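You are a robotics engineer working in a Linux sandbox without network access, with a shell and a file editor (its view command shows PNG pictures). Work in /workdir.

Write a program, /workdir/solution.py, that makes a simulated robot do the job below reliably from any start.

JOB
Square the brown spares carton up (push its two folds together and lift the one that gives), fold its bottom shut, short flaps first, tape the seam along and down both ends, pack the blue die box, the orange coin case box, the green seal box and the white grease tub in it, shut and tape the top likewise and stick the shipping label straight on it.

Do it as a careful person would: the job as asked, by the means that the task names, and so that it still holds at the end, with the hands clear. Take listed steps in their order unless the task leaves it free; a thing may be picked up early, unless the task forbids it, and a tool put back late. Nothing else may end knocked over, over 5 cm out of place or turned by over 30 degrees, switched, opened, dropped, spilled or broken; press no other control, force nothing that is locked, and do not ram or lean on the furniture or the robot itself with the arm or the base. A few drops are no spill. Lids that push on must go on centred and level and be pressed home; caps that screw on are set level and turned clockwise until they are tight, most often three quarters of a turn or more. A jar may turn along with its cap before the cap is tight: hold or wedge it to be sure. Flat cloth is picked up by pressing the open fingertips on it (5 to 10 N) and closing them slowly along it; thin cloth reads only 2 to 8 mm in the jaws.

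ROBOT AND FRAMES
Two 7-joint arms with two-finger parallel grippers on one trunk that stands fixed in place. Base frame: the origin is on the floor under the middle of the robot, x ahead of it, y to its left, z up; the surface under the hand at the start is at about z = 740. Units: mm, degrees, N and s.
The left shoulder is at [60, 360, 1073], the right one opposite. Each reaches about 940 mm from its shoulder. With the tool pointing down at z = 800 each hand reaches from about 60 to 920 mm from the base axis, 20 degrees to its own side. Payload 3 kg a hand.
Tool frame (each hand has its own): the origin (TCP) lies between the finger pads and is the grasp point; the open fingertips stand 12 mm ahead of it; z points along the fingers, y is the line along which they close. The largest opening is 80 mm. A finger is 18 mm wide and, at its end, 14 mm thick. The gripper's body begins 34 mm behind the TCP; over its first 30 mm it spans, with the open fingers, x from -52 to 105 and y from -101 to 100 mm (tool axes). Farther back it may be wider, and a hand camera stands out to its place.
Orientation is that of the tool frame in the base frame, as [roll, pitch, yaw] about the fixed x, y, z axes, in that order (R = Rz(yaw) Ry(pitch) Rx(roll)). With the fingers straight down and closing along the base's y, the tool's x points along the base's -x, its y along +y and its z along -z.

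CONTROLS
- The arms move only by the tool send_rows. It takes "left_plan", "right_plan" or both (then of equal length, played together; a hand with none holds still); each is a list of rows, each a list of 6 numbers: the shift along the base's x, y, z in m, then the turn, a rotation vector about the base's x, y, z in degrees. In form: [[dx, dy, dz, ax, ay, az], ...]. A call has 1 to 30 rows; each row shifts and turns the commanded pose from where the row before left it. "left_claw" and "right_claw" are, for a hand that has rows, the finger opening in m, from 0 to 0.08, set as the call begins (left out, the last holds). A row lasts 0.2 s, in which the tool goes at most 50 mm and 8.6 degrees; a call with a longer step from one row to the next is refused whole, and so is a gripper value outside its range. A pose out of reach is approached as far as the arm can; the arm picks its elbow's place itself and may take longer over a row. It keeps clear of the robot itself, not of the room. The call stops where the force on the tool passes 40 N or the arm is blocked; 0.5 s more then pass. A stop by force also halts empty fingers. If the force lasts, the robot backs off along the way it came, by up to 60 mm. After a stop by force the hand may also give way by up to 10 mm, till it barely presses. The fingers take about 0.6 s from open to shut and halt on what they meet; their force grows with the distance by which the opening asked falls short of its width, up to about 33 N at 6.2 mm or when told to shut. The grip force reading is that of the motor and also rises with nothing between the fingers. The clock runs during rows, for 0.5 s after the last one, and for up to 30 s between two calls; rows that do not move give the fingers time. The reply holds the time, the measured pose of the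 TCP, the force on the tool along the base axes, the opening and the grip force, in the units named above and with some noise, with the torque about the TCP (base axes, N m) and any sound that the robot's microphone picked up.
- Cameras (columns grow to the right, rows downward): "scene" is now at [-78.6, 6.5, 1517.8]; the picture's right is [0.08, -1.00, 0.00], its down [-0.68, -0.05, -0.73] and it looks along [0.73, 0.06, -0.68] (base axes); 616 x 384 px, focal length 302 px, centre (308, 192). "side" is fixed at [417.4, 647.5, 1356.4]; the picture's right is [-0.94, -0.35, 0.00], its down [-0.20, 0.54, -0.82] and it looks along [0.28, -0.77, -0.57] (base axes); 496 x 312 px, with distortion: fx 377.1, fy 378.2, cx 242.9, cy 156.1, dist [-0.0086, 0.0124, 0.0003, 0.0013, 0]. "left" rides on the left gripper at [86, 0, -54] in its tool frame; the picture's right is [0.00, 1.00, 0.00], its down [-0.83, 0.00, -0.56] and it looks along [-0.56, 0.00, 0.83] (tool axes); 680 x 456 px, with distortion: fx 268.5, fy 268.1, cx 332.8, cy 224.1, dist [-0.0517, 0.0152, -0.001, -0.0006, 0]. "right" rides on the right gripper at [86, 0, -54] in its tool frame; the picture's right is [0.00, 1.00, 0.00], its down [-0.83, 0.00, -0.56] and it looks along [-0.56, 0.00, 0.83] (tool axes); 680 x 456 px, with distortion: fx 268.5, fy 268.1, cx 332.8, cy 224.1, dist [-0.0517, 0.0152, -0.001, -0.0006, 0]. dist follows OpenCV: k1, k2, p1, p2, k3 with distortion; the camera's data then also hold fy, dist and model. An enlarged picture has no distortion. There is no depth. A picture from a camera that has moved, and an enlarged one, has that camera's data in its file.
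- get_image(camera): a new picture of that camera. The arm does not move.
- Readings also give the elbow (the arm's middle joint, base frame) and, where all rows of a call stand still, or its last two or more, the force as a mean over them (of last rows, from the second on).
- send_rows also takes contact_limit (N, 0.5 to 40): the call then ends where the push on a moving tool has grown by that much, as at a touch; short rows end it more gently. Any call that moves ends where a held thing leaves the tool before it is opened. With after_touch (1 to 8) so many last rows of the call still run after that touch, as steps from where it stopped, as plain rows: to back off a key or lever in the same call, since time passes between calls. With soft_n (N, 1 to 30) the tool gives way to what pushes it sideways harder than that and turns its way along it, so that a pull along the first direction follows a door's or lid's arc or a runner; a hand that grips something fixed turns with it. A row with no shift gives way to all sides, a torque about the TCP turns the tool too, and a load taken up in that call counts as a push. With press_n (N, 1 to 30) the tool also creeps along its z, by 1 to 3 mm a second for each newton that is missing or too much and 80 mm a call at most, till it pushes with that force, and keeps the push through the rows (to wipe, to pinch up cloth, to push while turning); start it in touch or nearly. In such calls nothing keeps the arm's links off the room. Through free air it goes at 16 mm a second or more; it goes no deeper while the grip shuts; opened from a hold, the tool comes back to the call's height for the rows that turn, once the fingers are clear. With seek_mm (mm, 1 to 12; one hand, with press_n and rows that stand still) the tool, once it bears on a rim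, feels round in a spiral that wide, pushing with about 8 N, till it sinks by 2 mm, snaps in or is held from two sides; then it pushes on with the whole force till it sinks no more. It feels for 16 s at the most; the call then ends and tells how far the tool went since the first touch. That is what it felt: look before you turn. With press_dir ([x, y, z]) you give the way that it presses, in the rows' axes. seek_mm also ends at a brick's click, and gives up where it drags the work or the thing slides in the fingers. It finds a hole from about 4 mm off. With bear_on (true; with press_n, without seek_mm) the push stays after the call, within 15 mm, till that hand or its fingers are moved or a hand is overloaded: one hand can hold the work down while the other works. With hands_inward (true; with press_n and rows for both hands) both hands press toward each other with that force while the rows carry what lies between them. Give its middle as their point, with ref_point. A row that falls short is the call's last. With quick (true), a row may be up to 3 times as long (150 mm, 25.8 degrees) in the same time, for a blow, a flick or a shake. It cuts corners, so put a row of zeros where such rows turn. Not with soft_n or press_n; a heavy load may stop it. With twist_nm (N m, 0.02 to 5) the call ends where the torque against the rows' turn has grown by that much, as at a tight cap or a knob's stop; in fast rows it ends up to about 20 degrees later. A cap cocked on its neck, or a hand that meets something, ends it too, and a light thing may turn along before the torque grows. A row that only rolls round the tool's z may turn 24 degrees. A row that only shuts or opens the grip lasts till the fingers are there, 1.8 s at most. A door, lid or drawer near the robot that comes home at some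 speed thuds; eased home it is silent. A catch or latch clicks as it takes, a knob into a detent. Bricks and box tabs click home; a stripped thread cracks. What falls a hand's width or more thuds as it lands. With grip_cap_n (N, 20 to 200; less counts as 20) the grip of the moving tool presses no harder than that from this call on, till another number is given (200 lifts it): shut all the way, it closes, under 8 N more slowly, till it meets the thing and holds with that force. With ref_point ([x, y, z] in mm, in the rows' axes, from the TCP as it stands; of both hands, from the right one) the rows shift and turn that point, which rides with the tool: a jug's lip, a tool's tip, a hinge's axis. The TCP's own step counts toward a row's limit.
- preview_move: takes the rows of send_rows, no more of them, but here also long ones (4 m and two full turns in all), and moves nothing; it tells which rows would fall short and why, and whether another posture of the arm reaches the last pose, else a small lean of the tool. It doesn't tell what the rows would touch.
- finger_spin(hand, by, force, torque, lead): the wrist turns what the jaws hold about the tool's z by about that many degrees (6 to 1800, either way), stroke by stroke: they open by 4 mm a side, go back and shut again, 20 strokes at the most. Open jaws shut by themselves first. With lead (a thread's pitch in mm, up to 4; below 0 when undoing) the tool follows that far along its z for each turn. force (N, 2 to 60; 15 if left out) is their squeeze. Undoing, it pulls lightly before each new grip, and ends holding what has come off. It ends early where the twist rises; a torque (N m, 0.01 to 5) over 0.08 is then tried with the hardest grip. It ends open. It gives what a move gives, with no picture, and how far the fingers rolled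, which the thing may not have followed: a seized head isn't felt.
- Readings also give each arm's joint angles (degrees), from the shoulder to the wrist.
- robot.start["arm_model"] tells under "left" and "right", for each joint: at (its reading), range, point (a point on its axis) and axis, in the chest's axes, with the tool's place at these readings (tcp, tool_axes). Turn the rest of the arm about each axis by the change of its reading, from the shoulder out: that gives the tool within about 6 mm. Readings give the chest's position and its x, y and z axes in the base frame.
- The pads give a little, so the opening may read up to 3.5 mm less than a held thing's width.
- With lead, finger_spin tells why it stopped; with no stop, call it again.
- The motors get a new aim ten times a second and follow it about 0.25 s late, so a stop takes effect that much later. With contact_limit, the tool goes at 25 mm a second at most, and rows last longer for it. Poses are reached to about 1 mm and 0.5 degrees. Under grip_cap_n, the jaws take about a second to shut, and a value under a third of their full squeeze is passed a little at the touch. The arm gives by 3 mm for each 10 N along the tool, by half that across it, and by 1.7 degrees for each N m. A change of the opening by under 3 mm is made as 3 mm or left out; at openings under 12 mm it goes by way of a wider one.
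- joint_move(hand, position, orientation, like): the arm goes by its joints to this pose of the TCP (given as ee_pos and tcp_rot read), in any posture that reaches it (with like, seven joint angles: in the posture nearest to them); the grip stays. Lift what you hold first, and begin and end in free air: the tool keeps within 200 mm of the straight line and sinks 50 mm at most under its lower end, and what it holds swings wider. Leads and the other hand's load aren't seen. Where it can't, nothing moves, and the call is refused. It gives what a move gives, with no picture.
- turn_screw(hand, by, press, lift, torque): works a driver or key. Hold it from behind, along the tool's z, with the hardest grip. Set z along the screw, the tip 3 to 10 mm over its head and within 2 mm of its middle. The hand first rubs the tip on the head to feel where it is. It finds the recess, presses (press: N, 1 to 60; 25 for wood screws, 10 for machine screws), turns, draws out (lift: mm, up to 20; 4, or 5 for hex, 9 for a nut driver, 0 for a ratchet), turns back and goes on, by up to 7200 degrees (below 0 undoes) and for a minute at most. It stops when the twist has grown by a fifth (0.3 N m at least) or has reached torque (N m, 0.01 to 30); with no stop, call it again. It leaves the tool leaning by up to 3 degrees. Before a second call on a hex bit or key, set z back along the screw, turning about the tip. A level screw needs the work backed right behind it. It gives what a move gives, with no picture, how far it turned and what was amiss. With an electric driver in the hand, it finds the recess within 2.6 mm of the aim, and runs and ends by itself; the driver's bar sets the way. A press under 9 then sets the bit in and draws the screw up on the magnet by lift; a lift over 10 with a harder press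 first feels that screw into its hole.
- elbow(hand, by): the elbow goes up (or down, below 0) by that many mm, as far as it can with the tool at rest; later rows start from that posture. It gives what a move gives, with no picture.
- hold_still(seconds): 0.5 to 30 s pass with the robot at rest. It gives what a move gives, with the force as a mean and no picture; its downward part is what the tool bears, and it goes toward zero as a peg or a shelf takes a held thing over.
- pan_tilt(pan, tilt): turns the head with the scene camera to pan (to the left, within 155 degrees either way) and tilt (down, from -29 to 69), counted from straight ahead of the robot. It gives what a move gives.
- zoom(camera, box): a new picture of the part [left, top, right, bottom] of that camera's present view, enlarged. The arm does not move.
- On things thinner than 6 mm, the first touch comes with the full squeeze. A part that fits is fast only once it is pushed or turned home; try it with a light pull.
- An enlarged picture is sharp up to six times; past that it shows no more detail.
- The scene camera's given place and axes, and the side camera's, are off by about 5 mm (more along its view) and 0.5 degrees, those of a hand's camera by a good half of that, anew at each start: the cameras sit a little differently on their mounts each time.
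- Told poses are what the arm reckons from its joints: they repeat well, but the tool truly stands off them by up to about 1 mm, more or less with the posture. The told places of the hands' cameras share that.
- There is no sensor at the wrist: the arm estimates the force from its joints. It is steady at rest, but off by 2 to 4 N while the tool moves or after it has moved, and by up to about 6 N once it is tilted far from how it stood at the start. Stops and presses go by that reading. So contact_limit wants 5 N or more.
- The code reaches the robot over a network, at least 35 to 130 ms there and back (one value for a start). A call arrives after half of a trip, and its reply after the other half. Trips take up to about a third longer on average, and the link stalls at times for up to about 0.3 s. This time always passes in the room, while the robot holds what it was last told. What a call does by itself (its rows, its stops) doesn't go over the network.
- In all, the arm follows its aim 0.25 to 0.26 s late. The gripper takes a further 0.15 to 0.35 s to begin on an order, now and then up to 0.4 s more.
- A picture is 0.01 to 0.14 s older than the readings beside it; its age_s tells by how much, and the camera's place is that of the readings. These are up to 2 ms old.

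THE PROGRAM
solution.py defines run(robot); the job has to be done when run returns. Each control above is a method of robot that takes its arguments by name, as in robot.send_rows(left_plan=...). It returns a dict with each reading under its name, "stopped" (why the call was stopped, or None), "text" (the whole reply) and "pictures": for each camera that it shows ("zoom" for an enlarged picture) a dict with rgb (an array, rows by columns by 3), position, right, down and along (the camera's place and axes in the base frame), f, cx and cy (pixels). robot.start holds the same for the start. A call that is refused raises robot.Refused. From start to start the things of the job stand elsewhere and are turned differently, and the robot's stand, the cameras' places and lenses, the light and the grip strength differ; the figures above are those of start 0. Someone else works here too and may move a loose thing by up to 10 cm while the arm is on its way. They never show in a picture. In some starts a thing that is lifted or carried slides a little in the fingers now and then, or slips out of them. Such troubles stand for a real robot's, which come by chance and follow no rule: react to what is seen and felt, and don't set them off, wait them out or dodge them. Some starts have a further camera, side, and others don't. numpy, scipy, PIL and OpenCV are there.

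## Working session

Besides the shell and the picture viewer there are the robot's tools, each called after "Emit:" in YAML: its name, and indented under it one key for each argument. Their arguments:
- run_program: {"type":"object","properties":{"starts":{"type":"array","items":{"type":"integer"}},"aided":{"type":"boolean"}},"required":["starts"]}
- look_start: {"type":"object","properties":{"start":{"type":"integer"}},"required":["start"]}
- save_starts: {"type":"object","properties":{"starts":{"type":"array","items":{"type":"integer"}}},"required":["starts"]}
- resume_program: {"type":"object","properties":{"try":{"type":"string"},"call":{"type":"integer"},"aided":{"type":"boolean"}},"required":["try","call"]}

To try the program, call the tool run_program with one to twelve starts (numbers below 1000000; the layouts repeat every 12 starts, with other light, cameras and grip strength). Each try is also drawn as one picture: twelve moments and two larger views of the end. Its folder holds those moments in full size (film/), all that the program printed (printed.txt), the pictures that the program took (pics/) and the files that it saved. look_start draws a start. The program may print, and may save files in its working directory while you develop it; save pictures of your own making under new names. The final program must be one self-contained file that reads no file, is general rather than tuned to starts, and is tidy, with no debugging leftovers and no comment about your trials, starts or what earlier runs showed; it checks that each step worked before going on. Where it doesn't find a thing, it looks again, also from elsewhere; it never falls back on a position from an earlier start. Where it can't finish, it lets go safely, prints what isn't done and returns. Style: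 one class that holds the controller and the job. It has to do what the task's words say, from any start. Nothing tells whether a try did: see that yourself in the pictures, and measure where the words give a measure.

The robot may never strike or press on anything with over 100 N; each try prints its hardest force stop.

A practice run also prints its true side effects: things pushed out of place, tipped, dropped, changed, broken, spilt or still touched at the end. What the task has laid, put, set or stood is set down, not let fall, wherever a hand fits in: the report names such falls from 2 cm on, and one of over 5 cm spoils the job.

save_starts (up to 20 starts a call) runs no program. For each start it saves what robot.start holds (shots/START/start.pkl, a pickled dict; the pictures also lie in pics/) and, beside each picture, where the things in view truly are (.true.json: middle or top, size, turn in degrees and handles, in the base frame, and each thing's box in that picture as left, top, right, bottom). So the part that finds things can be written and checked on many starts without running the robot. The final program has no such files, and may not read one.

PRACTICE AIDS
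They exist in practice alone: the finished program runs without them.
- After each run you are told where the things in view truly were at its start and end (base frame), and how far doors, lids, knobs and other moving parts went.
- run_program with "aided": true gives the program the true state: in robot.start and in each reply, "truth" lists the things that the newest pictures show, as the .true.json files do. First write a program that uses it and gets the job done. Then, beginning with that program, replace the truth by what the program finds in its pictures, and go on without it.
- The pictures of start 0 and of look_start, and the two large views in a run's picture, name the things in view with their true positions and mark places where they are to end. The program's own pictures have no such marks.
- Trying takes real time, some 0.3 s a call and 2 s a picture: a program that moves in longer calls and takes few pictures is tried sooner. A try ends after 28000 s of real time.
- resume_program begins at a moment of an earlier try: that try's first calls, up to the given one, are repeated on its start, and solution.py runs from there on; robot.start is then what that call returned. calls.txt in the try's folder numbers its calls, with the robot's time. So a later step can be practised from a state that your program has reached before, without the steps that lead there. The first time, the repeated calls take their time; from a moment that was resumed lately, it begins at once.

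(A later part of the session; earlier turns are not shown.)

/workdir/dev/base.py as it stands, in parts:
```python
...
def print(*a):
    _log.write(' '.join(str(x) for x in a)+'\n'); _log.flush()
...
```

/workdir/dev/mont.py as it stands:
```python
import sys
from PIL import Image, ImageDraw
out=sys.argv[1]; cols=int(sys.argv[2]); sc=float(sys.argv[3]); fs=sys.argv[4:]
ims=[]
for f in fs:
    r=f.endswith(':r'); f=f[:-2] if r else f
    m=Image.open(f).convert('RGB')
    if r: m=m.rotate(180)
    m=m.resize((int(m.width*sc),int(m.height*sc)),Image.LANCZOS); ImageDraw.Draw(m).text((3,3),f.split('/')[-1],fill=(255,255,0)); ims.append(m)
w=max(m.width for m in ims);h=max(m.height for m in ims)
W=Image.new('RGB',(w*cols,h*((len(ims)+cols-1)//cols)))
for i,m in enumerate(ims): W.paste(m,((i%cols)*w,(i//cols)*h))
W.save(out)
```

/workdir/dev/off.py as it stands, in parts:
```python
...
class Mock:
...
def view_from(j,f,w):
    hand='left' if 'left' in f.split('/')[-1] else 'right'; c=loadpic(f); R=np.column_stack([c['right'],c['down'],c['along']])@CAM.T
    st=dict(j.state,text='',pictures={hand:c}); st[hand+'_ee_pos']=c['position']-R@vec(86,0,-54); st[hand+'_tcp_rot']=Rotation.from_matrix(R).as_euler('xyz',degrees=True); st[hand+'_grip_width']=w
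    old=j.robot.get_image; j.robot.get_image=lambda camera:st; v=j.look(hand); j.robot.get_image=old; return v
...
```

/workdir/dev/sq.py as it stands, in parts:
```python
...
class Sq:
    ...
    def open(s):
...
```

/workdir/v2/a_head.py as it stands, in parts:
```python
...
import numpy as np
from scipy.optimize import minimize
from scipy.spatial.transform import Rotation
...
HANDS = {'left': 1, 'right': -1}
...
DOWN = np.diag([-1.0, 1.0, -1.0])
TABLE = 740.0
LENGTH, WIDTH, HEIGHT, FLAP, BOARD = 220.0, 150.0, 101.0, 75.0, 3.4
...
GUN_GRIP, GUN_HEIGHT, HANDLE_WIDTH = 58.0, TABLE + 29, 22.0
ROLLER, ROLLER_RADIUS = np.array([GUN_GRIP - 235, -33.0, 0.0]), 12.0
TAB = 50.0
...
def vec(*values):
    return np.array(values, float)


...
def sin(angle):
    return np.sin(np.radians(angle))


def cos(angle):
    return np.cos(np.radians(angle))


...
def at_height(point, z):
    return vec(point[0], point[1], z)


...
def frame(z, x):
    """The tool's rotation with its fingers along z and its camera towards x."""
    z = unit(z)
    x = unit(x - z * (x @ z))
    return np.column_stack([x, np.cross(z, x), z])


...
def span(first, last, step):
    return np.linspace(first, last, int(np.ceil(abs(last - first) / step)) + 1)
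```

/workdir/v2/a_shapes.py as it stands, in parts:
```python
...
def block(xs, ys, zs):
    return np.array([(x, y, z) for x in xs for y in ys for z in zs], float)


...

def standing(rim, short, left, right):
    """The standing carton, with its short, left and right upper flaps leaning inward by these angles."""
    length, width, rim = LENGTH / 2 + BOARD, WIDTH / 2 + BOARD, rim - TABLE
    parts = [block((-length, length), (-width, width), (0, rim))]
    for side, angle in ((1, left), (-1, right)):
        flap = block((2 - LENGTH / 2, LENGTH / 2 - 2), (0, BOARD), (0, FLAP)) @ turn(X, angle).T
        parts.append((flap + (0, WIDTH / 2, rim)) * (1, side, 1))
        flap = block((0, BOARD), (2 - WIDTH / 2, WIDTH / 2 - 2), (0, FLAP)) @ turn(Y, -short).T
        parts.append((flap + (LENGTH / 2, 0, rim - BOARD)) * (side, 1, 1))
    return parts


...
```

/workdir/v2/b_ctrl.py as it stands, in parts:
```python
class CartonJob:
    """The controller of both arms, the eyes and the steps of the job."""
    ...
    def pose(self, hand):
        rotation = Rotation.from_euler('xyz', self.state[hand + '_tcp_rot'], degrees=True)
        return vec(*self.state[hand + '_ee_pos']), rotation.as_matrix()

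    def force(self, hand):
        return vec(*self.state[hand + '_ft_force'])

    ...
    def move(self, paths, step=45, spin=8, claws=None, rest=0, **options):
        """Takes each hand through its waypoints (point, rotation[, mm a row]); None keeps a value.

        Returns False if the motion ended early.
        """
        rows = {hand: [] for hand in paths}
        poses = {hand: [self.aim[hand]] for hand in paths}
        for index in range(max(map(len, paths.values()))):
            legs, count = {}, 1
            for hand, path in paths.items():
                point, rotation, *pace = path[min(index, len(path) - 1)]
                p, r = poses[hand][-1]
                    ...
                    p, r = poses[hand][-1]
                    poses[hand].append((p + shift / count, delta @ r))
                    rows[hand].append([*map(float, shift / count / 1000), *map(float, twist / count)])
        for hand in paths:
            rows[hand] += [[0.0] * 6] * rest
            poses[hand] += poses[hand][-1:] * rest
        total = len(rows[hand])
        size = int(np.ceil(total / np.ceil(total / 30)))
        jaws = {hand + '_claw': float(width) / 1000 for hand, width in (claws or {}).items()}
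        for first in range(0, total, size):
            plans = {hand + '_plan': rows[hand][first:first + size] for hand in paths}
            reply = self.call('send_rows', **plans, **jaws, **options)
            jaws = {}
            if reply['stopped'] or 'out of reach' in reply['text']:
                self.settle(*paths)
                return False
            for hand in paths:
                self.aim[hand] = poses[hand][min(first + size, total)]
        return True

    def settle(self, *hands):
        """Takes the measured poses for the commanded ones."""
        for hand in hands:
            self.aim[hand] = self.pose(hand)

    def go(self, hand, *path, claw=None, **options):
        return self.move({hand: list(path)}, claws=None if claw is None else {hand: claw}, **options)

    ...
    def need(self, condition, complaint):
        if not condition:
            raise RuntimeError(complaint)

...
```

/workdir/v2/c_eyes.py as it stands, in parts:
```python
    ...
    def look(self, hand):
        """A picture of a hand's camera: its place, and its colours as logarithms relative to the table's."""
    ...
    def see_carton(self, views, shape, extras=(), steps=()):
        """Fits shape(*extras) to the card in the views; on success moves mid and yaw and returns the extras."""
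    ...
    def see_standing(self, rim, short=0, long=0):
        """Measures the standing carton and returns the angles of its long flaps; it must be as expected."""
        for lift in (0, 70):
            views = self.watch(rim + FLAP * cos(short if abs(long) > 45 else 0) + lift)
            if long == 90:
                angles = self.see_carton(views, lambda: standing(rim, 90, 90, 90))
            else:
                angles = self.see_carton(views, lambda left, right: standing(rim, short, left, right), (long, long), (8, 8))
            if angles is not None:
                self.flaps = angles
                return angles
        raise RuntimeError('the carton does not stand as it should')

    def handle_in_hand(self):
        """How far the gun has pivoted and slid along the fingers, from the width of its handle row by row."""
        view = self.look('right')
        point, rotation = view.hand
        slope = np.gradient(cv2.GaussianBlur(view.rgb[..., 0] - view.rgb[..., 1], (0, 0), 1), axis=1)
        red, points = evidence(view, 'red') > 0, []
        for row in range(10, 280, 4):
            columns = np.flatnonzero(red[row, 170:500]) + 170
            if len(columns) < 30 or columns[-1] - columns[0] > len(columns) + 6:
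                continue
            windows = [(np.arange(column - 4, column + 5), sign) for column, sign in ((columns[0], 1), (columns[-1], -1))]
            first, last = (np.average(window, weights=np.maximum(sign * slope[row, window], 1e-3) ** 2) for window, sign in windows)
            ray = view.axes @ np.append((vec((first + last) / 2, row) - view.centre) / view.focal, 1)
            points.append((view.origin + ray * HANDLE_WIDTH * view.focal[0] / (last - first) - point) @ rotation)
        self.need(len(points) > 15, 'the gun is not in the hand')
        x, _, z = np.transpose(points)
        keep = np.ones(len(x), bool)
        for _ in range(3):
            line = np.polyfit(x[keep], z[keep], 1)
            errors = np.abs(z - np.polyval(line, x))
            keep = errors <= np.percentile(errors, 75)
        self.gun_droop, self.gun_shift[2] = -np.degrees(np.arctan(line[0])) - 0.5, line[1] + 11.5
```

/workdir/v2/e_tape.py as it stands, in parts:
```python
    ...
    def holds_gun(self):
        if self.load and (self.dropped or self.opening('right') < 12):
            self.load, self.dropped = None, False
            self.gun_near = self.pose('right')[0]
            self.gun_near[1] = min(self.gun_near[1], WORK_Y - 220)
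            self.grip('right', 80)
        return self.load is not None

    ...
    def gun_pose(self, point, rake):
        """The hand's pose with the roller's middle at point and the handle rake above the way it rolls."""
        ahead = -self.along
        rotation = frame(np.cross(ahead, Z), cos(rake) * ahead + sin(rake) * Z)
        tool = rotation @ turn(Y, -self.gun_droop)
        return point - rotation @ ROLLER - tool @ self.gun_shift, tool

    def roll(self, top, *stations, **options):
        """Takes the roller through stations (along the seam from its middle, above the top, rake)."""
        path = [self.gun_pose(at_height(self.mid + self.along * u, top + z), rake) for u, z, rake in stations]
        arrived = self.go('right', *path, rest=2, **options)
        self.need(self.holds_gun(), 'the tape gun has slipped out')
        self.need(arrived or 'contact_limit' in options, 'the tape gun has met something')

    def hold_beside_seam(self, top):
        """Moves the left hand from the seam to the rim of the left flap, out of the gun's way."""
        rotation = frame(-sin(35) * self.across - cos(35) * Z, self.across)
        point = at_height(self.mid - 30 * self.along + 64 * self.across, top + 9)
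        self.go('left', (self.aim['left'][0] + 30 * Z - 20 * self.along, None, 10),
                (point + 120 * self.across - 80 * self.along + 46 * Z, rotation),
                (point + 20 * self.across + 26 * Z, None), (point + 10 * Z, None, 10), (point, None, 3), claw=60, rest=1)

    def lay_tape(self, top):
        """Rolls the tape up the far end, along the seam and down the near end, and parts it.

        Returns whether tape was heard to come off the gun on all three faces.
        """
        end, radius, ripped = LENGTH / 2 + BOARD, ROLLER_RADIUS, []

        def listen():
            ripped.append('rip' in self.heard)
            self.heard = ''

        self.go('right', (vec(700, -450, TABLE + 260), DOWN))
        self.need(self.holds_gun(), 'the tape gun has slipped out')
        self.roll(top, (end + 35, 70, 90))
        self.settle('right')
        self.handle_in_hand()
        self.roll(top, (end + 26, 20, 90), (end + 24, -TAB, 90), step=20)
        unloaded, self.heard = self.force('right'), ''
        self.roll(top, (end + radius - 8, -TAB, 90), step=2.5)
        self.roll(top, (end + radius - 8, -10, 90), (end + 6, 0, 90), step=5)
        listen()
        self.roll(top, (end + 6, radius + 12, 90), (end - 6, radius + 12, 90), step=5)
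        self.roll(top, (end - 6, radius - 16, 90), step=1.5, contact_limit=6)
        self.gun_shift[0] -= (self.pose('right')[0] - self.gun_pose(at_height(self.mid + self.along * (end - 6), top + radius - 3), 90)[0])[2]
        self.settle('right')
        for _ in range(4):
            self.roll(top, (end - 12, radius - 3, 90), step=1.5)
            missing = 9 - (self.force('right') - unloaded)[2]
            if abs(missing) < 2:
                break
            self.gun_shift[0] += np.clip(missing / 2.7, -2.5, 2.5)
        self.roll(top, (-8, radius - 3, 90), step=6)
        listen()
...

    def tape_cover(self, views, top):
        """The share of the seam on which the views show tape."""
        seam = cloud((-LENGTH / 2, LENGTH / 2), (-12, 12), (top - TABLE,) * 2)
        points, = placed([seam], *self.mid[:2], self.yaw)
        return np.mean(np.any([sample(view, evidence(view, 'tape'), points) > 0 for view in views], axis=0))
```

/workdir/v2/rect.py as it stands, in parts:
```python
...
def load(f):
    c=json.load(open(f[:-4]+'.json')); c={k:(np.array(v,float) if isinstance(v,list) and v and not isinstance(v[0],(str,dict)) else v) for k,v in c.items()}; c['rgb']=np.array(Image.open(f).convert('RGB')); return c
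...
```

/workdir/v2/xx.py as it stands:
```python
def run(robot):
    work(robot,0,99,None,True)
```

```bash
cd /workdir/v2; cat f_goods.py; cat ../dev/lg; cat ../dev/off.py; cat ../dev/t8.py
```

```text
    # ------------------------------------------------------------------ goods

    def goods_in(self, views, colour, within):
        """One of the goods on the table: its point, yaw and size, or None. From two views it may lie on any side."""
        length, width, height = GOODS[colour]
        if colour == 'red':
            sizes = [GOODS[colour], (width, height, length)]
            fits = [self.search(views, colour, [colour], LID, [0], 500, within)]
            if len(views) > 1 and fits[0][0] < 0.8:
                fits = [self.search(views, colour, [colour, 'white'], tub, range(-180, 180, 20), 100, within, 16) for tub in TUBS]
        else:
            sizes = [(length, width, height), (length, height, width), (width, height, length)]
            fits = [self.search(views, colour, [colour, 'white'], box(size), range(-90, 90, 20), 300, within, 18)
                    for size in sizes[:1 if len(views) == 1 else 3]]
        index = np.argmax([grade + 0.02 * (index == 0) for index, (grade, *_) in enumerate(fits)])
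        grade, x, y, yaw = fits[index]
        self.last = [f[0] for f in fits]
        if grade > (0.72 if len(views) == 1 else 0.55):
            return SimpleNamespace(point=vec(x, y, TABLE), yaw=yaw, size=sizes[index], flat=index == 0,
                                   round=colour == 'red' and index == 0)
        return None

    def see_goods(self, colour, spots=None, hand='left'):
        """Finds one of the goods, near where it was last if it has been seen before."""
        last, views = self.goods.get(colour), []

        def within(point):
            near = np.linalg.norm((point - last.point)[:2]) < 130 * (len(views) + 0.2) if last else -300 < point[1] < 420
            return self.on_table(point) and near

        def finder(view):
            views.insert(0, view)
            upright = self.goods_in([view], colour, within) if last is None or last.flat else None
            return upright or (self.goods_in(views[:2], colour, within) if len(views) > 1 else None)

        if spots is None:
            above = vec(min(last.point[0] - 30, 690), last.point[1], TABLE + 230)
            spots = [None, above + vec(0, 60 * HANDS[hand], 0), above + vec(-40, -60 * HANDS[hand], 20), above + vec(-60, 90, 80)]
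        self.goods[colour] = self.find(NAMES[colour], hand, spots, finder)
        return self.goods[colour]

    def obstacles(self, but=None):
        """The feeder, the leaflet, the carton and the other goods, as blocks on the table."""
        fold, way = self.label
        things = [SimpleNamespace(point=at_height(fold + 34 * way, TABLE), yaw=bearing(way), size=(146, 122, 76)),
                  SimpleNamespace(point=vec(self.edge + 520, -180, TABLE), yaw=0, size=(200, 600, 270))]
        if self.carton_block:
            offset, size = self.carton_block
            things.append(SimpleNamespace(point=self.mid + offset * self.along, yaw=self.yaw, size=size))
        return things + [thing for colour, thing in self.goods.items() if colour != but]

    def has_room(self, colour, point, camera, tilt, opening=80, roll=0):
        points = np.vstack([HAND, fingers(opening)]) @ tilted(camera, tilt, roll).T + point
        return not hits(points, self.obstacles(colour), 4) and points[:, 2].min() > TABLE + 1

    def make_way(self, hand):
        """Draws the other hand aside, unless it is there already."""
        other, = set(HANDS) - {hand}
        if HANDS[other] * self.aim[other][0][1] < 380:
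            self.rise(other, TABLE + 200)
            self.swing(other, vec(600, 460 * HANDS[other], TABLE + 300), 180)

    def hover(self, hand, colour, plan):
        """Goes above the pose that plan makes of one of the goods, till a new look leaves that pose unchanged."""
        for attempt in range(4):
            pose = plan(self.goods[colour])
            if pose is None:
                return None
            above = pose.point + 85 * Z
            if attempt and np.linalg.norm(above - self.aim[hand][0]) < 25 and abs(pose.camera - self.camera_heading(hand)) < 25:
                self.go(hand, (above, tilted(pose.camera, pose.tilt, pose.roll)))
                return pose
            self.make_way(hand)
            self.rise(hand, TABLE + 150)
            self.swing(hand, at_height(above, max(above[2], TABLE + 150)), pose.camera, pose.tilt, pose.roll, claw=80)
            self.go(hand, (above, None), rest=1)
            self.see_goods(colour, hand=hand)
        return None

    def pick(self, hand, colour, plan):
        """Takes one of the goods by the grasp that plan makes of it, and returns that grasp.

        Returns None, with the hand empty and raised, if there is no grasp or it has failed.
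        """
        grasp = self.hover(hand, colour, plan)
        if grasp is None:
            return None
        self.go(hand, (grasp.point + 42 * Z, None, 20), claw=grasp.opening)
        self.go(hand, (grasp.point, None, 5), contact_limit=12, rest=1)
        if np.linalg.norm(self.pose(hand)[0] - grasp.point) < 6 and abs(self.grip(hand, 0, grip_cap_n=200) - grasp.width) < 5:
            self.load, self.dropped = (hand, colour), False
            return grasp
        self.grip(hand, 80)
        self.rise(hand, TABLE + 150)
        self.see_goods(colour, hand=hand)
        return None

    def rise(self, hand, z):
        point = self.aim[hand][0]
        return point[2] >= z or self.go(hand, (point + min(20, z - point[2]) * Z, None, 10), (at_height(point, z), None))

    def lower(self, hand, point, opening):
        """Lowers what the hand holds till it rests, at point or up to 22 mm above it, and lets go."""
        self.go(hand, (point + 24 * Z, None, 15))
        self.go(hand, (point - 4 * Z, None, 3), contact_limit=7, rest=1)
        self.grip(hand, opening)
        self.load = None

    def lost(self, hand, colour):
        """Whether what the hand held has slipped out; if so, it is taken to lie below the hand."""
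        if self.opening(hand) > 20 and not self.dropped:
            return False
        self.load, self.dropped = None, False
        self.goods[colour].point, self.goods[colour].flat = at_height(self.pose(hand)[0], TABLE), False
        self.grip(hand, 80)
        return True

    def wish(self, hand, colour):
        """Where the left hand parks one of the goods, and where the right hand passes it on."""
        return vec(self.edge + 85, PARKING[colour] if hand == 'left' else 90, TABLE)

    def free_places(self, colour, wish):
        """Places on the bare table with room for one of the goods, nearest to wish first."""
        bare = evidence(self.overview, 'table')
        others = self.obstacles(colour)
        places = block(self.edge + vec(85, 60, 120, 150, 175), np.arange(60, 620, 10), (TABLE,))
        for place in sorted(places, key=lambda p: np.linalg.norm((p - wish) * (1.5, 1, 0))):
            area = cloud((-42, 42), (-38, 38), (1, 1)) + place
            clutter = place[1] > 380 and np.mean(sample(self.overview, bare, area) < 0) > 0.3
            if (wish[1] < PARKING_FROM or place[1] >= PARKING_FROM) and not clutter and not hits(area, others, 0):
                yield place

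    def parking_grasp(self, hand, colour, thing, wish):
        """The easiest way for a hand to take one of the goods and to stand it near wish, turned for packing."""
        length, width, height = thing.size
        square = WORK_YAW - 90 if not PACKING[colour][0] else WORK_YAW
        if thing.round:
            grips = [(0, camera, width, 0) for camera in range(-60, 405, 15)]
        else:
            grips = [(abs(skew) + 25 * (side % 2), thing.yaw + 90 * side + skew, thing.size[1 - side % 2], square + 90 * side)
                     for side in range(-3, 7) for skew in (0, -18, 18) if side % 2 == 0 or length < 72 and not skew]
        options = [(cost + 1.2 * tilt + 0.15 * abs(camera - 190), camera, tilt, across, ending)
                   for cost, camera, across, ending in grips for tilt in (0, 15, 30, 45)]
        places = None
        for _, camera, tilt, across, ending in sorted(options):
            point = thing.point + max(height - 16, 17.5 + 3 * (tilt > 0)) * Z
            opening = min(80, across + 28)
            if not (self.reaches(hand, point, camera, tilt) and self.has_room(colour, point, camera, tilt, opening)):
                continue
            places = places or list(itertools.islice(self.free_places(colour, wish), 60))[::4]
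            endings = [camera, 180, 90, 0, 360] if thing.round else sorted(ending + 180 * np.arange(-4, 4), key=lambda e: abs(e - camera))
            for place, end in itertools.product(places, endings):
                goal = at_height(place, point[2])
                if self.reaches(hand, goal, end, tilt) and self.has_room(colour, goal, end, tilt, min(80, across + 14)):
                    return SimpleNamespace(point=point, camera=camera, tilt=tilt, roll=0, width=across, opening=opening, goal=goal, end=end)
        return None

    def sliding_touch(self, hand, colour, thing):
        """A way to slide one of the goods under the shut fingertips to where it can be gripped."""
        length, width, height = thing.size
        others = self.obstacles(colour)
        outline = drum(0, 0, 24, (1,)) if thing.round else cloud((-length / 2, length / 2), (-width / 2, width / 2), (1, 1))
        outline = outline @ turn(Z, thing.yaw).T + thing.point
        postures = sorted(itertools.product(range(-45, 405, 15), (0, 15, -15, 30, -28, 45), (0, -15, 15, -28, 28)),
                          key=lambda p: 0.15 * abs(p[0] - 190) + abs(p[1]) + abs(p[2]))
        for distance, direction in itertools.product((70, 100, 45), (180, 155, 205, 130, 230, 105, 255, 270, 90)):
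            offset = distance * heading(direction)
            moved = SimpleNamespace(**{**vars(thing), 'point': thing.point + offset})
            if (moved.point[0] < self.edge + 50 or any(hits(outline + offset * share, others, 3) for share in (0.4, 0.7, 1))
                    or not any(self.parking_grasp(other, colour, moved, self.wish(other, colour)) for other in HANDS)):
                continue
            for camera, tilt, roll in postures:
                tips = block((-9, 9), (-14, 14), (12,)) @ tilted(camera, tilt, roll).T
                lowest = tips[tips[:, 2] < tips[:, 2].min() + 0.1].mean(axis=0)
                point = thing.point + (height - 3) * Z - 5 * heading(direction) - lowest
                if all(self.reaches(hand, p, camera, tilt, roll) and self.has_room(colour, p, camera, tilt, 0, roll)
                       for p in (point, point + offset / 2, point + offset)):
                    return SimpleNamespace(point=point, camera=camera, tilt=tilt, roll=roll, offset=offset)
        return None

    def slide_goods(self, hand, colour):
        """Draws one of the goods out of a tight spot; returns False if this hand has no way to."""
        if self.sliding_touch(hand, colour, self.goods[colour]) is None:
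            return False
        touch = self.hover(hand, colour, lambda thing: self.sliding_touch(hand, colour, thing))
        if touch:
            self.go(hand, (touch.point + 40 * Z, None, 20), (touch.point + 10 * Z, None, 10), claw=0)
            if self.go(hand, (touch.point, None, 2), (touch.point + touch.offset, None, 6), rest=1):
                self.goods[colour].point = self.goods[colour].point + touch.offset
            self.rise(hand, TABLE + 150)
            self.grip(hand, 80)
            self.see_goods(colour, hand=hand)
        return True

    def carry_height(self, colour, grasp):
        """The least lift at which the hand and its load pass over everything on the way."""
        load = cloud((-45, 45), (-45, 45), (0, 0))
        for lift in (30, 58, 95):
            for share in np.linspace(0, 1, 14):
                point = grasp.point + (grasp.goal - grasp.point) * share + lift * Z
                camera = grasp.camera + (grasp.end - grasp.camera) * share
                points = np.vstack([HAND @ tilted(camera, grasp.tilt).T + point, load + at_height(point, TABLE + lift - 8)])
                if hits(points, self.obstacles(colour), 6):
                    break
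            else:
                break
        return lift

    def shift_goods(self, hand, colour, wish):
        """Stands one of the goods near wish; returns False if this hand has no way to take it."""
        def plan(thing):
            return self.parking_grasp(hand, colour, thing, wish)

        if plan(self.goods[colour]) is None:
            return False
        grasp = self.pick(hand, colour, plan)
        if grasp:
            lift = self.carry_height(colour, grasp) * Z
            if self.rise(hand, (grasp.point + lift)[2]) or not self.dropped:
                self.swing(hand, grasp.goal + lift, grasp.end, grasp.tilt, step=35)
            if not self.lost(hand, colour):
                self.lower(hand, grasp.goal, min(80, grasp.width + 14))
                self.goods[colour].point = at_height(grasp.goal, TABLE)
            self.go(hand, (self.aim[hand][0] + 30 * Z, None, 15), (at_height(self.aim[hand][0], TABLE + 150), None), rest=2)
            self.see_goods(colour, hand=hand)
        return True

    def clear_goods(self):
        """Stands the goods in a row on the left, out of the way of the hands that work on the carton."""
        def carry(hand, colour):
            return self.shift_goods(hand, colour, self.wish(hand, colour))

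        for _ in range(18):
            waiting = sorted((colour for colour, thing in self.goods.items() if thing.point[1] < PARKING_FROM - 15),
                             key=lambda colour: -self.goods[colour].point[1])
            if not waiting:
                return
            for means, hand in itertools.product((carry, self.slide_goods), HANDS):
                if any(means(hand, colour) for colour in waiting if hand == 'left' or self.goods[colour].point[1] < 60):
                    break
            else:
                raise RuntimeError('neither hand can take the ' + NAMES[waiting[0]])
        raise RuntimeError('the goods cannot be moved aside')

    def packing_grasp(self, colour, thing):
        """The grasp that packing needs, with the camera on the right, or None if the thing does not allow it."""
        long_side, tilt, _, off, depth, _ = PACKING[colour]
        ideal = 270 + WORK_YAW
        camera = ideal if thing.round else ideal + wrap(thing.yaw + 90 * long_side - ideal, 180)
        point = thing.point + (thing.size[2] - depth) * Z + off * heading(camera)
        if thing.size[2] < 52 and self.reaches('left', point, camera, tilt) and self.has_room(colour, point, camera, tilt):
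            return SimpleNamespace(point=point, camera=camera, tilt=tilt, roll=0, width=thing.size[0 if long_side else 1], opening=80)

    def in_carton(self, view, colour):
        """Where one of the goods lies in the carton (along the seam, to the left of it), or None."""
        base = self.packed_height.get(PACKING[colour][5], 0)
        z = FLOOR + base + GOODS[colour][2]
        for point in blobs(view, evidence(view, colour), z, 250):
            u, v = (point - self.mid) @ self.along, (point - self.mid) @ self.across
            if abs(u) < LENGTH / 2 + 20 and abs(v) < WIDTH / 2 + 25:
                return u, v
        return None

    def pack_one(self, colour):
        """Lays one of the goods in its place in the carton; returns whether it is seen to be in there."""
        _, tilt, slot, off, depth, below = PACKING[colour]
        if self.packing_grasp(colour, self.goods[colour]) is None:
            self.need(self.shift_goods('left', colour, vec(self.edge + 85, 400, TABLE)), 'cannot take the ' + NAMES[colour])
            return False
        grasp = self.pick('left', colour, lambda thing: self.packing_grasp(colour, thing))
        if grasp is None:
            return False
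        height = self.goods[colour].size[2]
        goal = at_height(self.mid + (slot - off) * self.across, FLOOR + self.packed_height.get(below, 0) + height - depth)
        level = RIM_UPRIGHT + FLAP + 30
        rotation = tilted(270 + self.yaw, tilt)
        self.go('left', (grasp.point + 20 * Z, None, 10), (grasp.point + 65 * Z, None),
                (at_height(self.mid + 230 * self.across, level), rotation), (at_height(goal, level), None), step=35, rest=1)
        if not self.lost('left', colour):
            self.go('left', (at_height(goal, level - 35), None, 15))
            self.go('left', (goal + 24 * Z, None, 5), contact_limit=9)
            if not self.lost('left', colour):
                self.lower('left', goal, min(80, grasp.width + 14))
            self.go('left', (at_height(self.aim['left'][0], level - 40), None, 12))
        self.go('left', (at_height(self.aim['left'][0], level + 40), None))
        self.go('left', (at_height(self.mid + 25 * self.across, level + 40), rotation), claw=80, rest=2)
        packed = self.in_carton(self.look('left'), colour)
        self.shift('left', 330 * self.across)
        if packed is None:
            self.see_goods(colour)
            return False
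        self.packed_height[colour] = height
        del self.goods[colour]
        return True

    def pack(self):
        for colour in PACKING:
            for _ in range(6):
                if self.pack_one(colour):
                    break
            else:
                raise RuntimeError(f'the {NAMES[colour]} does not get into the carton')
        self.see_standing(RIM_UPRIGHT, 0, min(self.flaps))
#!/bin/bash
# lg run_start from_step [all]
F=$(ls -d /workdir/runs/$1*)/log.txt
if [ -n "$3" ]; then sed -n "/^== $2 /,\$p" $F; else sed -n "/^== $2 /,\$p" $F | grep -v '^#'; fi | grep -v '^ *File\|^ *[~^]\+$\|^    [a-z(]\|^$' | sed 's/out of reach, approached as far as the arm can/OOR/; s/; the commanded pose.*//' | cut -c1-170
import sys,glob,json,pickle,time,numpy as np,cv2
src=''.join(open(f).read() for p in 'abcdefg' for f in sorted(glob.glob(f'/workdir/v2/{p}_*.py')))
exec(src)
np.set_printoptions(precision=1,suppress=True,linewidth=200)
class Mock:
    def __init__(s,k):
        s.start=pickle.load(open(f'/workdir/shots/{k}/start.pkl','rb')); s.T={}
        for f in glob.glob(f'/workdir/shots/{k}/pics/*.true.json'):
            for t in json.load(open(f))['things']: s.T[t['name']]=t
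    def get_image(s,camera): return dict(s.start,text='')
def draw(view,shapes,rgb=None):
    im=np.clip(np.exp(np.dstack([view.light+view.red*2/3-view.blue/3,view.light-(view.red+view.blue)/3,view.light+view.blue*2/3-view.red/3]))*95-6,0,255).astype(np.uint8).copy()
    im[~view.open]//=2
    for p in shapes:
        cs,_=cv2.findContours(silhouette(view,p),cv2.RETR_LIST,cv2.CHAIN_APPROX_NONE); cv2.drawContours(im,cs,-1,(255,0,255),1)
    return im
from PIL import Image
def loadpic(f):
    c=json.load(open(f[:-4]+'.json')); c={k:(np.array(v,float) if isinstance(v,list) and v and not isinstance(v[0],(str,dict)) else v) for k,v in c.items()}; c['rgb']=np.array(Image.open(f).convert('RGB')); return c
CAM=np.column_stack([[0,1,0],[-.8278,0,-.561],[-.561,0,.8278]])
def view_from(j,f,w):
    hand='left' if 'left' in f.split('/')[-1] else 'right'; c=loadpic(f); R=np.column_stack([c['right'],c['down'],c['along']])@CAM.T
    st=dict(j.state,text='',pictures={hand:c}); st[hand+'_ee_pos']=c['position']-R@vec(86,0,-54); st[hand+'_tcp_rot']=Rotation.from_matrix(R).as_euler('xyz',degrees=True); st[hand+'_grip_width']=w
    old=j.robot.get_image; j.robot.get_image=lambda camera:st; v=j.look(hand); j.robot.get_image=old; return v
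def sheet(ims,cols,scale=1,out='/tmp/m.png'):
    ims=[cv2.resize(i,None,fx=scale,fy=scale,interpolation=cv2.INTER_AREA) for i in ims]; ims+=[ims[0]*0]*(-len(ims)%cols)
    Image.fromarray(np.vstack([np.hstack(ims[i:i+cols]) for i in range(0,len(ims),cols)])).save(out)
exec(open('/workdir/dev/off.py').read())
ims=[]
for run,f,true in (('054_start0','165_right',(6.7,0)),('054_start0','186_right',(6.4,.6)),('054_start10','217_right',(-.2,-.9)),('054_start10','237_right',(-.1,.5))):
    r=Mock(0); j=CartonJob(r); P=f'/workdir/runs/{run}/'; st=pickle.load(open(P+'cp5.pkl','rb')); j.mount=st['mount']; j.table_tone=st['table_tone']
    v=view_from(j,P+'pics/'+f+'.png',22); j.look=lambda h:v; j.handle_in_hand(); print(f,true,'%.1f %.1f'%(j.gun_droop,j.gun_shift[2]))
    ims.append(np.dstack([np.clip(v.red*128+64,0,255),(evidence(v,'red')+1)*50,np.clip(v.blue*256+128,0,255)]).astype(np.uint8)[:330,150:520])
    np.set_printoptions(precision=2)
    if f=='165_right':
        for row in (30,150,260): c=np.flatnonzero(v.red[row,150:520]>.3)+150; print(row,v.red[row,c[0]-4:c[0]+8],v.red[row,c[-1]-8:c[-1]+4],v.red[row,340])
sheet(ims,4)
```

```bash
cd /workdir; rm -f /tmp/m.png; python3 dev/t8.py; ls runs/054_start0/pics | tr '\n' ' '; dev/lg 054_start1/ 5 all 2>/dev/null| head -60; ls runs | tail -8
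```

```text
165_right (6.7, 0) 10.6 3.8
30 [0.13 0.16 0.2  0.29 0.41 0.57 0.75 0.89 0.95 0.98 1.02 1.04] [ 0.97  0.94  0.88  0.83  0.78  0.74  0.69  0.62  0.44  0.19  0.04 -0.01] 1.0106657
150 [0.02 0.05 0.14 0.28 0.47 0.64 0.76 0.81 0.85 0.88 0.91 0.93] [ 0.92  0.89  0.86  0.85  0.84  0.77  0.69  0.58  0.35  0.04 -0.23 -0.4 ] 0.8873179
260 [-0.    0.01  0.06  0.17  0.31  0.47  0.59  0.67  0.71  0.74  0.77  0.79] [0.59 0.56 0.53 0.5  0.48 0.45 0.42 0.36 0.31 0.24 0.17 0.09] 0.8092456
186_right (6.4, 0.6) 6.9 -1.0
217_right (-0.2, -0.9) -0.7 -1.9
237_right (-0.1, 0.5) 0.0 -1.2
000_left.json 000_left.png 000_right.json 000_right.png 000_scene.json 000_scene.png 000_side.json 000_side.png 002_left.json 002_left.png 003_right.json 003_right.png 004_right.json 004_right.png 005_right.json 005_right.png 006_left.json 006_left.png 007_left.json 007_left.png 008_left.json 008_left.png 009_left.json 009_left.png 010_left.json 010_left.png 011_left.json 011_left.png 015_left.json 015_left.png 029_left.json 029_left.png 033_left.json 033_left.png 047_left.json 047_left.png 052_left.json 052_left.png 066_left.json 066_left.png 070_left.json 070_left.png 084_left.json 084_left.png 086_right.json 086_right.png 093_right.json 093_right.png 110_left.json 110_left.png 111_right.json 111_right.png 120_left.json 120_left.png 121_right.json 121_right.png 131_left.json 131_left.png 132_right.json 132_right.png 141_left.json 141_left.png 142_right.json 142_right.png 154_right.json 154_right.png 156_right.json 156_right.png 165_right.json 165_right.png 186_right.json 186_right.png 196_left.json 196_left.png 197_right.json 197_right.png 199_left.json 199_left.png 200_right.json 200_right.png 201_scene.json 201_scene.png 053_start10
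053_start4
053_start6
053_start8
054_start0
054_start1
054_start10
054_start3
```

View /workdir/start0/pics/000_scene.png

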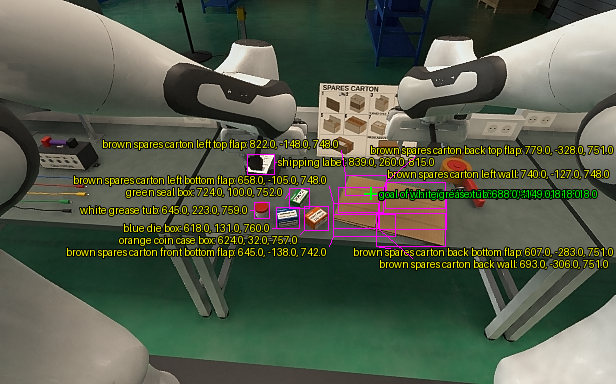

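```bash
cd /workdir; rm -f /tmp/m.png; python3 dev/mont.py /tmp/m.png 2 0.9 runs/054_start0/pics/165_right.png runs/054_start0/pics/186_right.png runs/054_start10/pics/217_right.png runs/054_start10/pics/237_right.png; dev/lg 054_start10 5 all | head -70
```

```text
== 5 tape the bottom @168 344s
#169 347s swing r[ 720 -560  920] w80 
  gun [ 725.4 -620.9] 17.6 g0.94 err [-2.1  0.1] 0.6
#171 348s swing r[ 726 -621  829] w80 
  gun [ 723.1 -622.3] 16.9 g0.78 err [-4.3 -1.3] -0.1
#173 350s grip_gun r[ 725 -622  814] w52 
#174 353s grip_gun r[ 725 -622  769] w52 
#175 355s grip_gun r[ 725 -622  769] w22 
#176 356s rise r[ 725 -622  799] F[-1  0 -6] w22 
#177 358s swing r[ 701 -480  808] F[-1  1 -5] w22 
#178 359s lay_tape r[ 701 -450 1000] F[-1  1 -4] w22 
#179 364s roll r[ 818 -157 1166] w22 
  in hand -0.6 [ 0.   0.  -2.2] true -0.2 [-4.  -0.5 -0.9]
#181 366s roll r[ 807 -152 1048] w22 
#182 369s roll r[ 790 -148 1048] F[ 7 -2 -3] w22 
#183 372s roll r[ 791 -148 1098] F[ 4  0 -4] w22 rip, rip
#184 374s roll r[ 779 -144 1122] w22 
#185 377s roll r[ 779 -145 1112] w22 rip
#186 379s roll r[ 774 -142 1112] w22 
#187 380s roll r[ 774 -142 1112] e[0.6 0.1 2. ] F[3 0 6] w22 
#188 385s roll r[ 668 -111 1112] F[3 0 8] w22 rip, rip, rip
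#189 391s hold_beside_ l[633 -38 934] e[ 0.6 -1.5  4.1] w60 
#191 400s roll r[ 430  -42 1070] F[2 0 5] w22 rip, rip, riprip, rip
#192 405s roll r[ 417  -38 1054] w22 
#193 408s roll r[ 418  -37 1012] w22 
#194 410s roll r[ 402  -33 1012] w22 
#195 413s roll r[ 408  -35 1071] w22 snap
#196 415s roll r[ 423  -40 1161] w22 
#197 419s put_gun_back r[ 640 -449 1040] F[ 0  0 -4] w22 
  in hand -0.2 [-3.5  0.  -0.9] true -0.1 [-3.3 -0.3  0.5]
#199 421s put_gun_back r[ 724 -621  824] F[-1  0 -4] w22 
#200 422s lower r[ 724 -622  792] F[-1 -1 -5] w22 
#201 425s lower r[ 724 -621  770] F[ 0  0 -4] w22 
#202 427s lower r[ 724 -622  770] w52 
#203 429s put_gun_back r[ 634 -622  898] w52 
#204 433s home l[ 521  268 1084] e[ 1.1 -1.5  3.8] w80 r[ 520 -490 1080] w80 
#206 440s home l[ 623   78 1002] w80 r[ 624 -291 1003] w80 
  carton [ 651.5 -102.9] -13.5 [] grade 0.94 err u 2.9 v 2.1 yaw -0.5
   carton [631.0, -179.0, 866.0] yaw -13.0 tilt 90 208 | bbf=90 fbf=90 lbf=90 rbf=93 lw=87 rw=87
Traceback (most recent call last):
RuntimeError: the tape is not on
```

View /tmp/m.png

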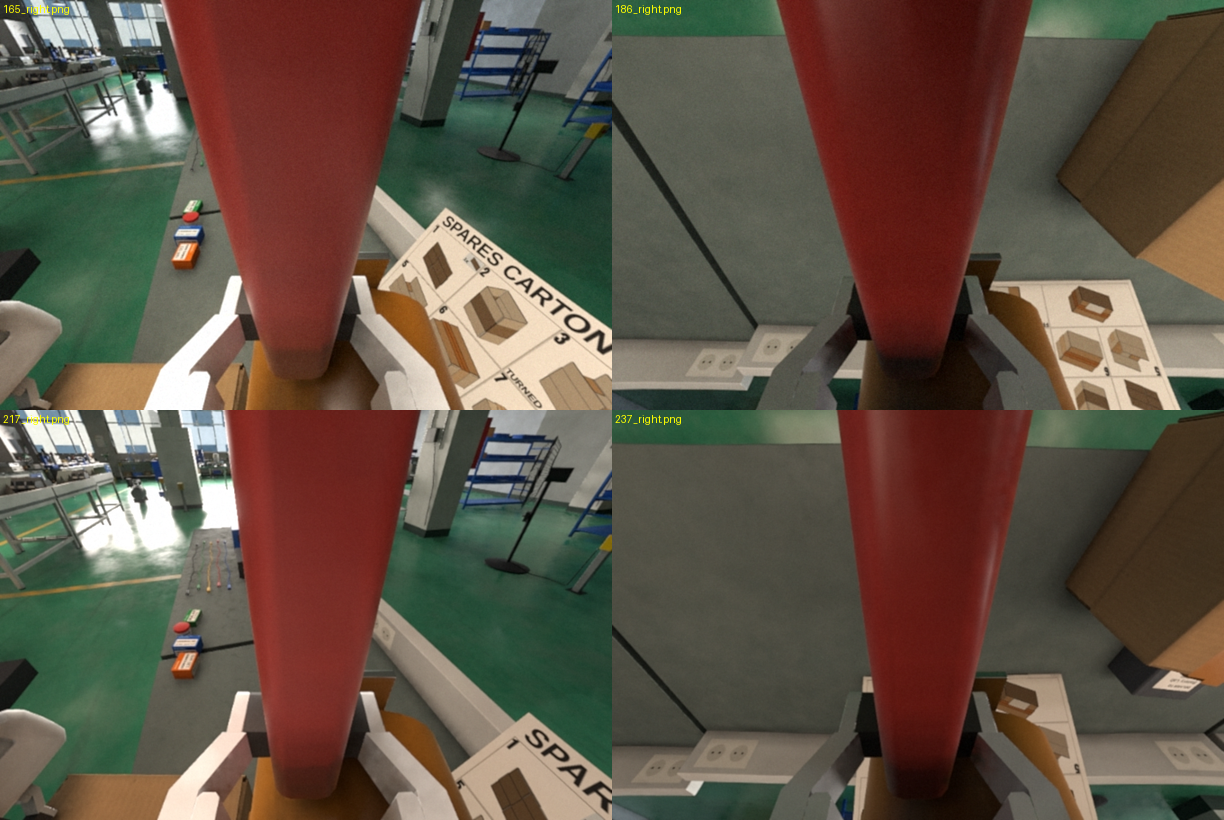

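```bash
cd /workdir; dev/lg 054_start10 4 all | head -22 | tail -9; grep -n "hold_seam\|hold_beside\|home" runs/054_start1/log.txt | tail -12; sed -n 180,192p runs/054_start10/calls.txt | cut -c1-260
```

```text
#166 337s hold_seam l[567 -35 975] w50 
#167 342s hold_seam l[554 -80 933] e[1.1 0.3 3.3] F[0 1 9] w50 
#168 344s hold_seam r[ 658 -238 1023] w60 
== 5 tape the bottom @168 344s
#169 347s swing r[ 720 -560  920] w80 
  gun [ 725.4 -620.9] 17.6 g0.94 err [-2.1  0.1] 0.6
#171 348s swing r[ 726 -621  829] w80 
  gun [ 723.1 -622.3] 16.9 g0.78 err [-4.3 -1.3] -0.1
#173 350s grip_gun r[ 725 -622  814] w52 
105:#110 220s home l[ 521  269 1080] w80 r[ 522 -489 1080] w80 
106:#111 223s home l[ 685   75 1077] w80 r[ 683 -295 1077] w80 
114:#119 242s home l[ 520  270 1079] w80 r[ 520 -491 1080] w80 
115:#120 245s home l[ 674   75 1078] w80 r[ 674 -295 1076] w80 
122:#127 270s home l[ 520  270 1082] w80 r[ 520 -490 1079] w80 
123:#129 274s home l[ 675   78 1076] w80 r[ 675 -292 1077] w80 
131:#137 296s hold_seam l[611 -35 975] w50 
132:#138 301s hold_seam l[597 -80 934] e[0.4 0.5 4.7] F[2 4 7] w50 
133:#139 302s hold_seam r[ 697 -240 1024] w60 
157:#162 352s hold_beside_ l[677 -40 934] e[-0.3 -1.   4.8] w60 
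171:#177 395s home l[ 520  270 1085] e[-0.3 -0.1  5.2] w80 r[ 520 -489 1080] w80 
172:#179 401s home l[ 666   76 1002] w80 r[ 667 -294 1002] w80 
180 363.7 s get_image
181 366.2 s send_rows
182 368.7 s send_rows
183 371.9 s send_rows
184 374.5 s send_rows
185 376.9 s send_rows
186 378.8 s send_rows
187 380.2 s send_rows
188 385.0 s send_rows
189 390.9 s send_rows
190 395.7 s send_rows
191 400.3 s send_rows
192 405.2 s send_rows
```

```bash
cd /workdir/v2; python3 - <<'E'
import re
def sub(f,a,b,n=1):
    s=open(f).read(); assert s.count(a)>=1,(f,a); open(f,'w').write(s.replace(a,b) if n==0 else s.replace(a,b,n))
def between(f,a,b,new):
    s=open(f).read(); i=s.index(a); j=s.index(b,i) if b else len(s); open(f,'w').write(s[:i]+new+s[j:])
sub('a_head.py','from scipy.optimize','from scipy.ndimage import map_coordinates\nfrom scipy.optimize')
sub('b_ctrl.py',"""        jaws = {hand + '_claw'""","""        idle = {hand: self.pose(hand) for hand in HANDS if hand not in paths}
        jaws = {hand + '_claw'""")
sub('b_ctrl.py',"""                self.settle(*paths)
                return False""","""                self.settle(*paths)
                self.aim.update(idle if reply['stopped'] else {})
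                return False""")
sub('b_ctrl.py',"Returns False if the motion ended early.","Returns False if the motion ended early; a stop leaves both hands commanded to where they are.")
between('c_eyes.py','    def handle_in_hand',None,'''    def handle_in_hand(self):
        """How far the gun has pivoted and slid along the fingers, from the width of its handle near and far."""
        view = self.look('right')
        point, rotation = view.hand
        slope = np.gradient(cv2.GaussianBlur(view.rgb[..., 0] - view.rgb[..., 1], (0, 0), 1), axis=1)
        rows, edges = np.linspace(10, 280, 46), []
        for side in (1, -1):
            sharpness = np.sqrt(np.maximum(side * slope, 0))
            ends = view.centre[0] - side * vec(115, 65)
            for reach, step in ((75, 1.5), (2, 0.2)):
                options = ends + block(span(-reach, reach, step), span(-reach, reach, step) * 0.6, (0,))[:, :2]
                columns = np.linspace(*options.T, len(rows)).T
                scores = map_coordinates(sharpness, [np.broadcast_to(rows, columns.shape), columns], order=1).mean(axis=1)
                ends = options[np.argmax(scores)]
            self.need(scores.max() > 1.2, 'the gun is not seen in the hand')
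            edges.append(ends)
        rays = [view.axes @ np.append((vec(column, row) - view.centre) / view.focal, 1)
                for column, row in zip(np.mean(edges, axis=0), rows[[0, -1]])]
        depths = HANDLE_WIDTH * view.focal[0] / (edges[1] - edges[0])
        x, _, z = ((view.origin + rays * depths[:, None] - point) @ rotation).T
        line = np.polyfit(x, z, 1)
        self.gun_droop, self.gun_shift[2] = -np.degrees(np.arctan(line[0])), line[1] + 12.5
        self.last = scores.max()
''')
E
cd ..; cat > dev/t8.py <<'E'
exec(open('/workdir/dev/off.py').read())
for run,f,true in (('054_start0','165_right',(6.7,0)),('054_start0','186_right',(6.4,.6)),('054_start10','217_right',(-.2,-.9)),('054_start10','237_right',(-.1,.5))):
    r=Mock(0); j=CartonJob(r); P=f'/workdir/runs/{run}/'; st=pickle.load(open(P+'cp5.pkl','rb')); j.mount=st['mount']; j.table_tone=st['table_tone']
    v=view_from(j,P+'pics/'+f+'.png',22); j.look=lambda h:v; t=time.time(); j.handle_in_hand(); print(f,true,'%.1f %.1f'%(j.gun_droop,j.gun_shift[2]),j.last,time.time()-t)
E
python3 dev/t8.py; grep "in hand" runs/054_start1/log.txt; ls runs/054_start1/pics/*right.png | tail -6
```

```text
165_right (6.7, 0) 6.8 -1.3 3.2504325 0.12207818031311035
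186_right (6.4, 0.6) 6.6 -1.1 3.2999794 0.11396574974060059
217_right (-0.2, -0.9) 0.2 -0.8 3.6014047 0.13675498962402344
237_right (-0.1, 0.5) 0.2 -0.6 3.6291184 0.11419916152954102
  in hand 6.9 [ 0.  0. -2.] true 6.7 [-3.7 -0.9  0.1]
  in hand 6.7 [-2.6  0.  -1.9] true 7.1 [-2.5 -0.5  1.2]
runs/054_start1/pics/162_right.png
runs/054_start1/pics/174_right.png
runs/054_start1/pics/176_right.png
runs/054_start1/pics/185_right.png
runs/054_start1/pics/208_right.png
runs/054_start1/pics/219_right.png
```

```bash
cd /workdir/v2; cat > /workdir/dev/ed.py <<'E'
import os
os.chdir('/workdir/v2')
def sub(f,a,b,n=1):
    s=open(f).read(); assert s.count(a)>=1,(f,a); open(f,'w').write(s.replace(a,b) if n==0 else s.replace(a,b,n))
def between(f,a,b,new):
    s=open(f).read(); i=s.index(a); j=s.index(b,i) if b else len(s); open(f,'w').write(s[:i]+new+s[j:])
E
python3 - <<'E'
exec(open('/workdir/dev/ed.py').read())
sub('c_eyes.py','line[1] + 12.5\n        self.last = scores.max()','line[1] + 13.5')
sub('a_shapes.py','def standing(rim, short, left, right):\n    """The standing carton, with its short, left and right upper flaps leaning inward by these angles."""','def standing(rim, short, left, right, shear=0):\n    """The standing carton, out of square by shear, with its short, left and right flaps leaning in by these angles."""')
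sub('a_shapes.py',"""(side, 1, 1))
    return parts""","""(side, 1, 1))
    return [part + part[:, 1:2] * vec(sin(shear), cos(shear) - 1, 0) for part in parts]""")
sub('c_eyes.py',"""                angles = self.see_carton(views, lambda left, right: standing(rim, short, left, right), (long, long), (8, 8))
            if angles is not None:
                self.flaps = angles
                return angles""","""                angles = self.see_carton(views, lambda *angles: standing(rim, short, *angles), (long, long, 0), (8, 8, 6))
            if angles is not None:
                self.flaps = angles[:2]
                return self.flaps""")
between('e_tape.py','    def hold_beside_seam','    def tape_cover','''    def hold_beside_seam(self, top):
        """Moves the left hand from the seam to the rim of the left flap, out of the gun's way."""
        rotation = frame(-sin(35) * self.across - cos(35) * Z, self.across)
        point = at_height(self.mid - 30 * self.along + 64 * self.across, top + 9)
        self.go('left', (self.aim['left'][0] + 30 * Z - 20 * self.along, None, 10),
                (point + 120 * self.across - 80 * self.along + 46 * Z, rotation), rest=2)
        self.settle('left')
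        self.go('left', (point + 20 * self.across + 26 * Z, rotation), (point + 10 * Z, None, 10), (point, None, 3), claw=60, rest=1)

    def tape_ran(self):
        """Whether tape has been heard to come off the gun since this was last asked."""
        heard, self.heard = self.heard, ''
        return 'rip' in heard

    def tape_end(self, top, side, first, last, rake):
        """Rolls along the far (side 1) or near (side -1) end wall between two heights, harder till the tape runs."""
        wall = LENGTH / 2 + BOARD + ROLLER_RADIUS
        for push in (8, 14, 20):
            self.roll(top, (side * (wall + 8), first, rake), step=15)
            self.roll(top, (side * (wall - push), first, rake), step=2.5)
            if side < 0:
                self.tape_ran()
            self.roll(top, (side * (wall - push), last, rake), step=4.5)
            if self.tape_ran():
                return True
            self.roll(top, (side * (wall + 8), last, rake), step=8)
        return False

    def touch_down(self, top, unloaded):
        """Sets the roller on the far end of the top, and learns from the touch how far the gun has slid in the hand."""
        end, radius, holding = LENGTH / 2 + BOARD, ROLLER_RADIUS, self.aim['left']
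        self.roll(top, (end + 6, 0, 90), (end + 6, radius + 12, 90), (end - 6, radius + 12, 90), step=5)
        self.roll(top, (end - 6, radius - 16, 90), step=1.5, contact_limit=6)
        expected, _ = self.gun_pose(at_height(self.mid + self.along * (end - 6), top + radius - 3), 90)
        self.gun_shift[0] -= (self.pose('right')[0] - expected)[2]
        self.go('left', holding, step=3)
        for _ in range(4):
            self.roll(top, (end - 12, radius - 3, 90), step=1.5)
            missing = 9 - (self.force('right') - unloaded)[2]
            if abs(missing) < 2:
                break
            self.gun_shift[0] += np.clip(missing / 2.7, -2.5, 2.5)

    def lay_tape(self, top):
        """Rolls the tape up the far end, along the seam and down the near end, and parts it.

        Returns whether tape was heard to come off the gun on all three faces.
        """
        end, radius = LENGTH / 2 + BOARD, ROLLER_RADIUS
        self.go('right', (vec(700, -450, TABLE + 260), DOWN))
        self.need(self.holds_gun(), 'the tape gun has slipped out')
        self.roll(top, (end + 35, 70, 90))
        self.settle('right')
        self.handle_in_hand()
        self.roll(top, (end + 26, 20, 90), (end + 24, -TAB, 90), step=20)
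        unloaded, self.heard = self.force('right'), ''
        ran = [self.tape_end(top, 1, -TAB, -10, 90)]
        self.touch_down(top, unloaded)
        self.tape_ran()
        self.roll(top, (-8, radius - 3, 90), step=6)
        ran.append(self.tape_ran())
        self.hold_beside_seam(top)
        self.roll(top, *[(u, radius - np.interp(u, [-100, -8], [4.5, 3]), np.interp(u, [-100, -8], [40, 90]))
                         for u in span(-18, 8 - end, 10)], step=8, spin=3)
        self.roll(top, (-end - 4, 9, 40), (-end - 16, 5, 40), (-end - 19, -6, 40), step=3)
        ran += [self.tape_ran(), self.tape_end(top, -1, -8, -TAB, 40)]
        self.roll(top, (-end - 22, -TAB, 40), step=5)
        self.roll(top, (-end - 60, -52, 50), (-end - 110, -50, 70), (-end - 165, -30, 90), step=20, spin=6)
        self.roll(top, (-end - 150, 60, 90))
        return all(ran)

''')
E
./mk xx.py; sed -n 1,30p ../runs/054_start10/printed.txt; cat ../runs/054_start10/*.txt | grep -i "side eff\|hardest" | head
```

```text
(no output)
```

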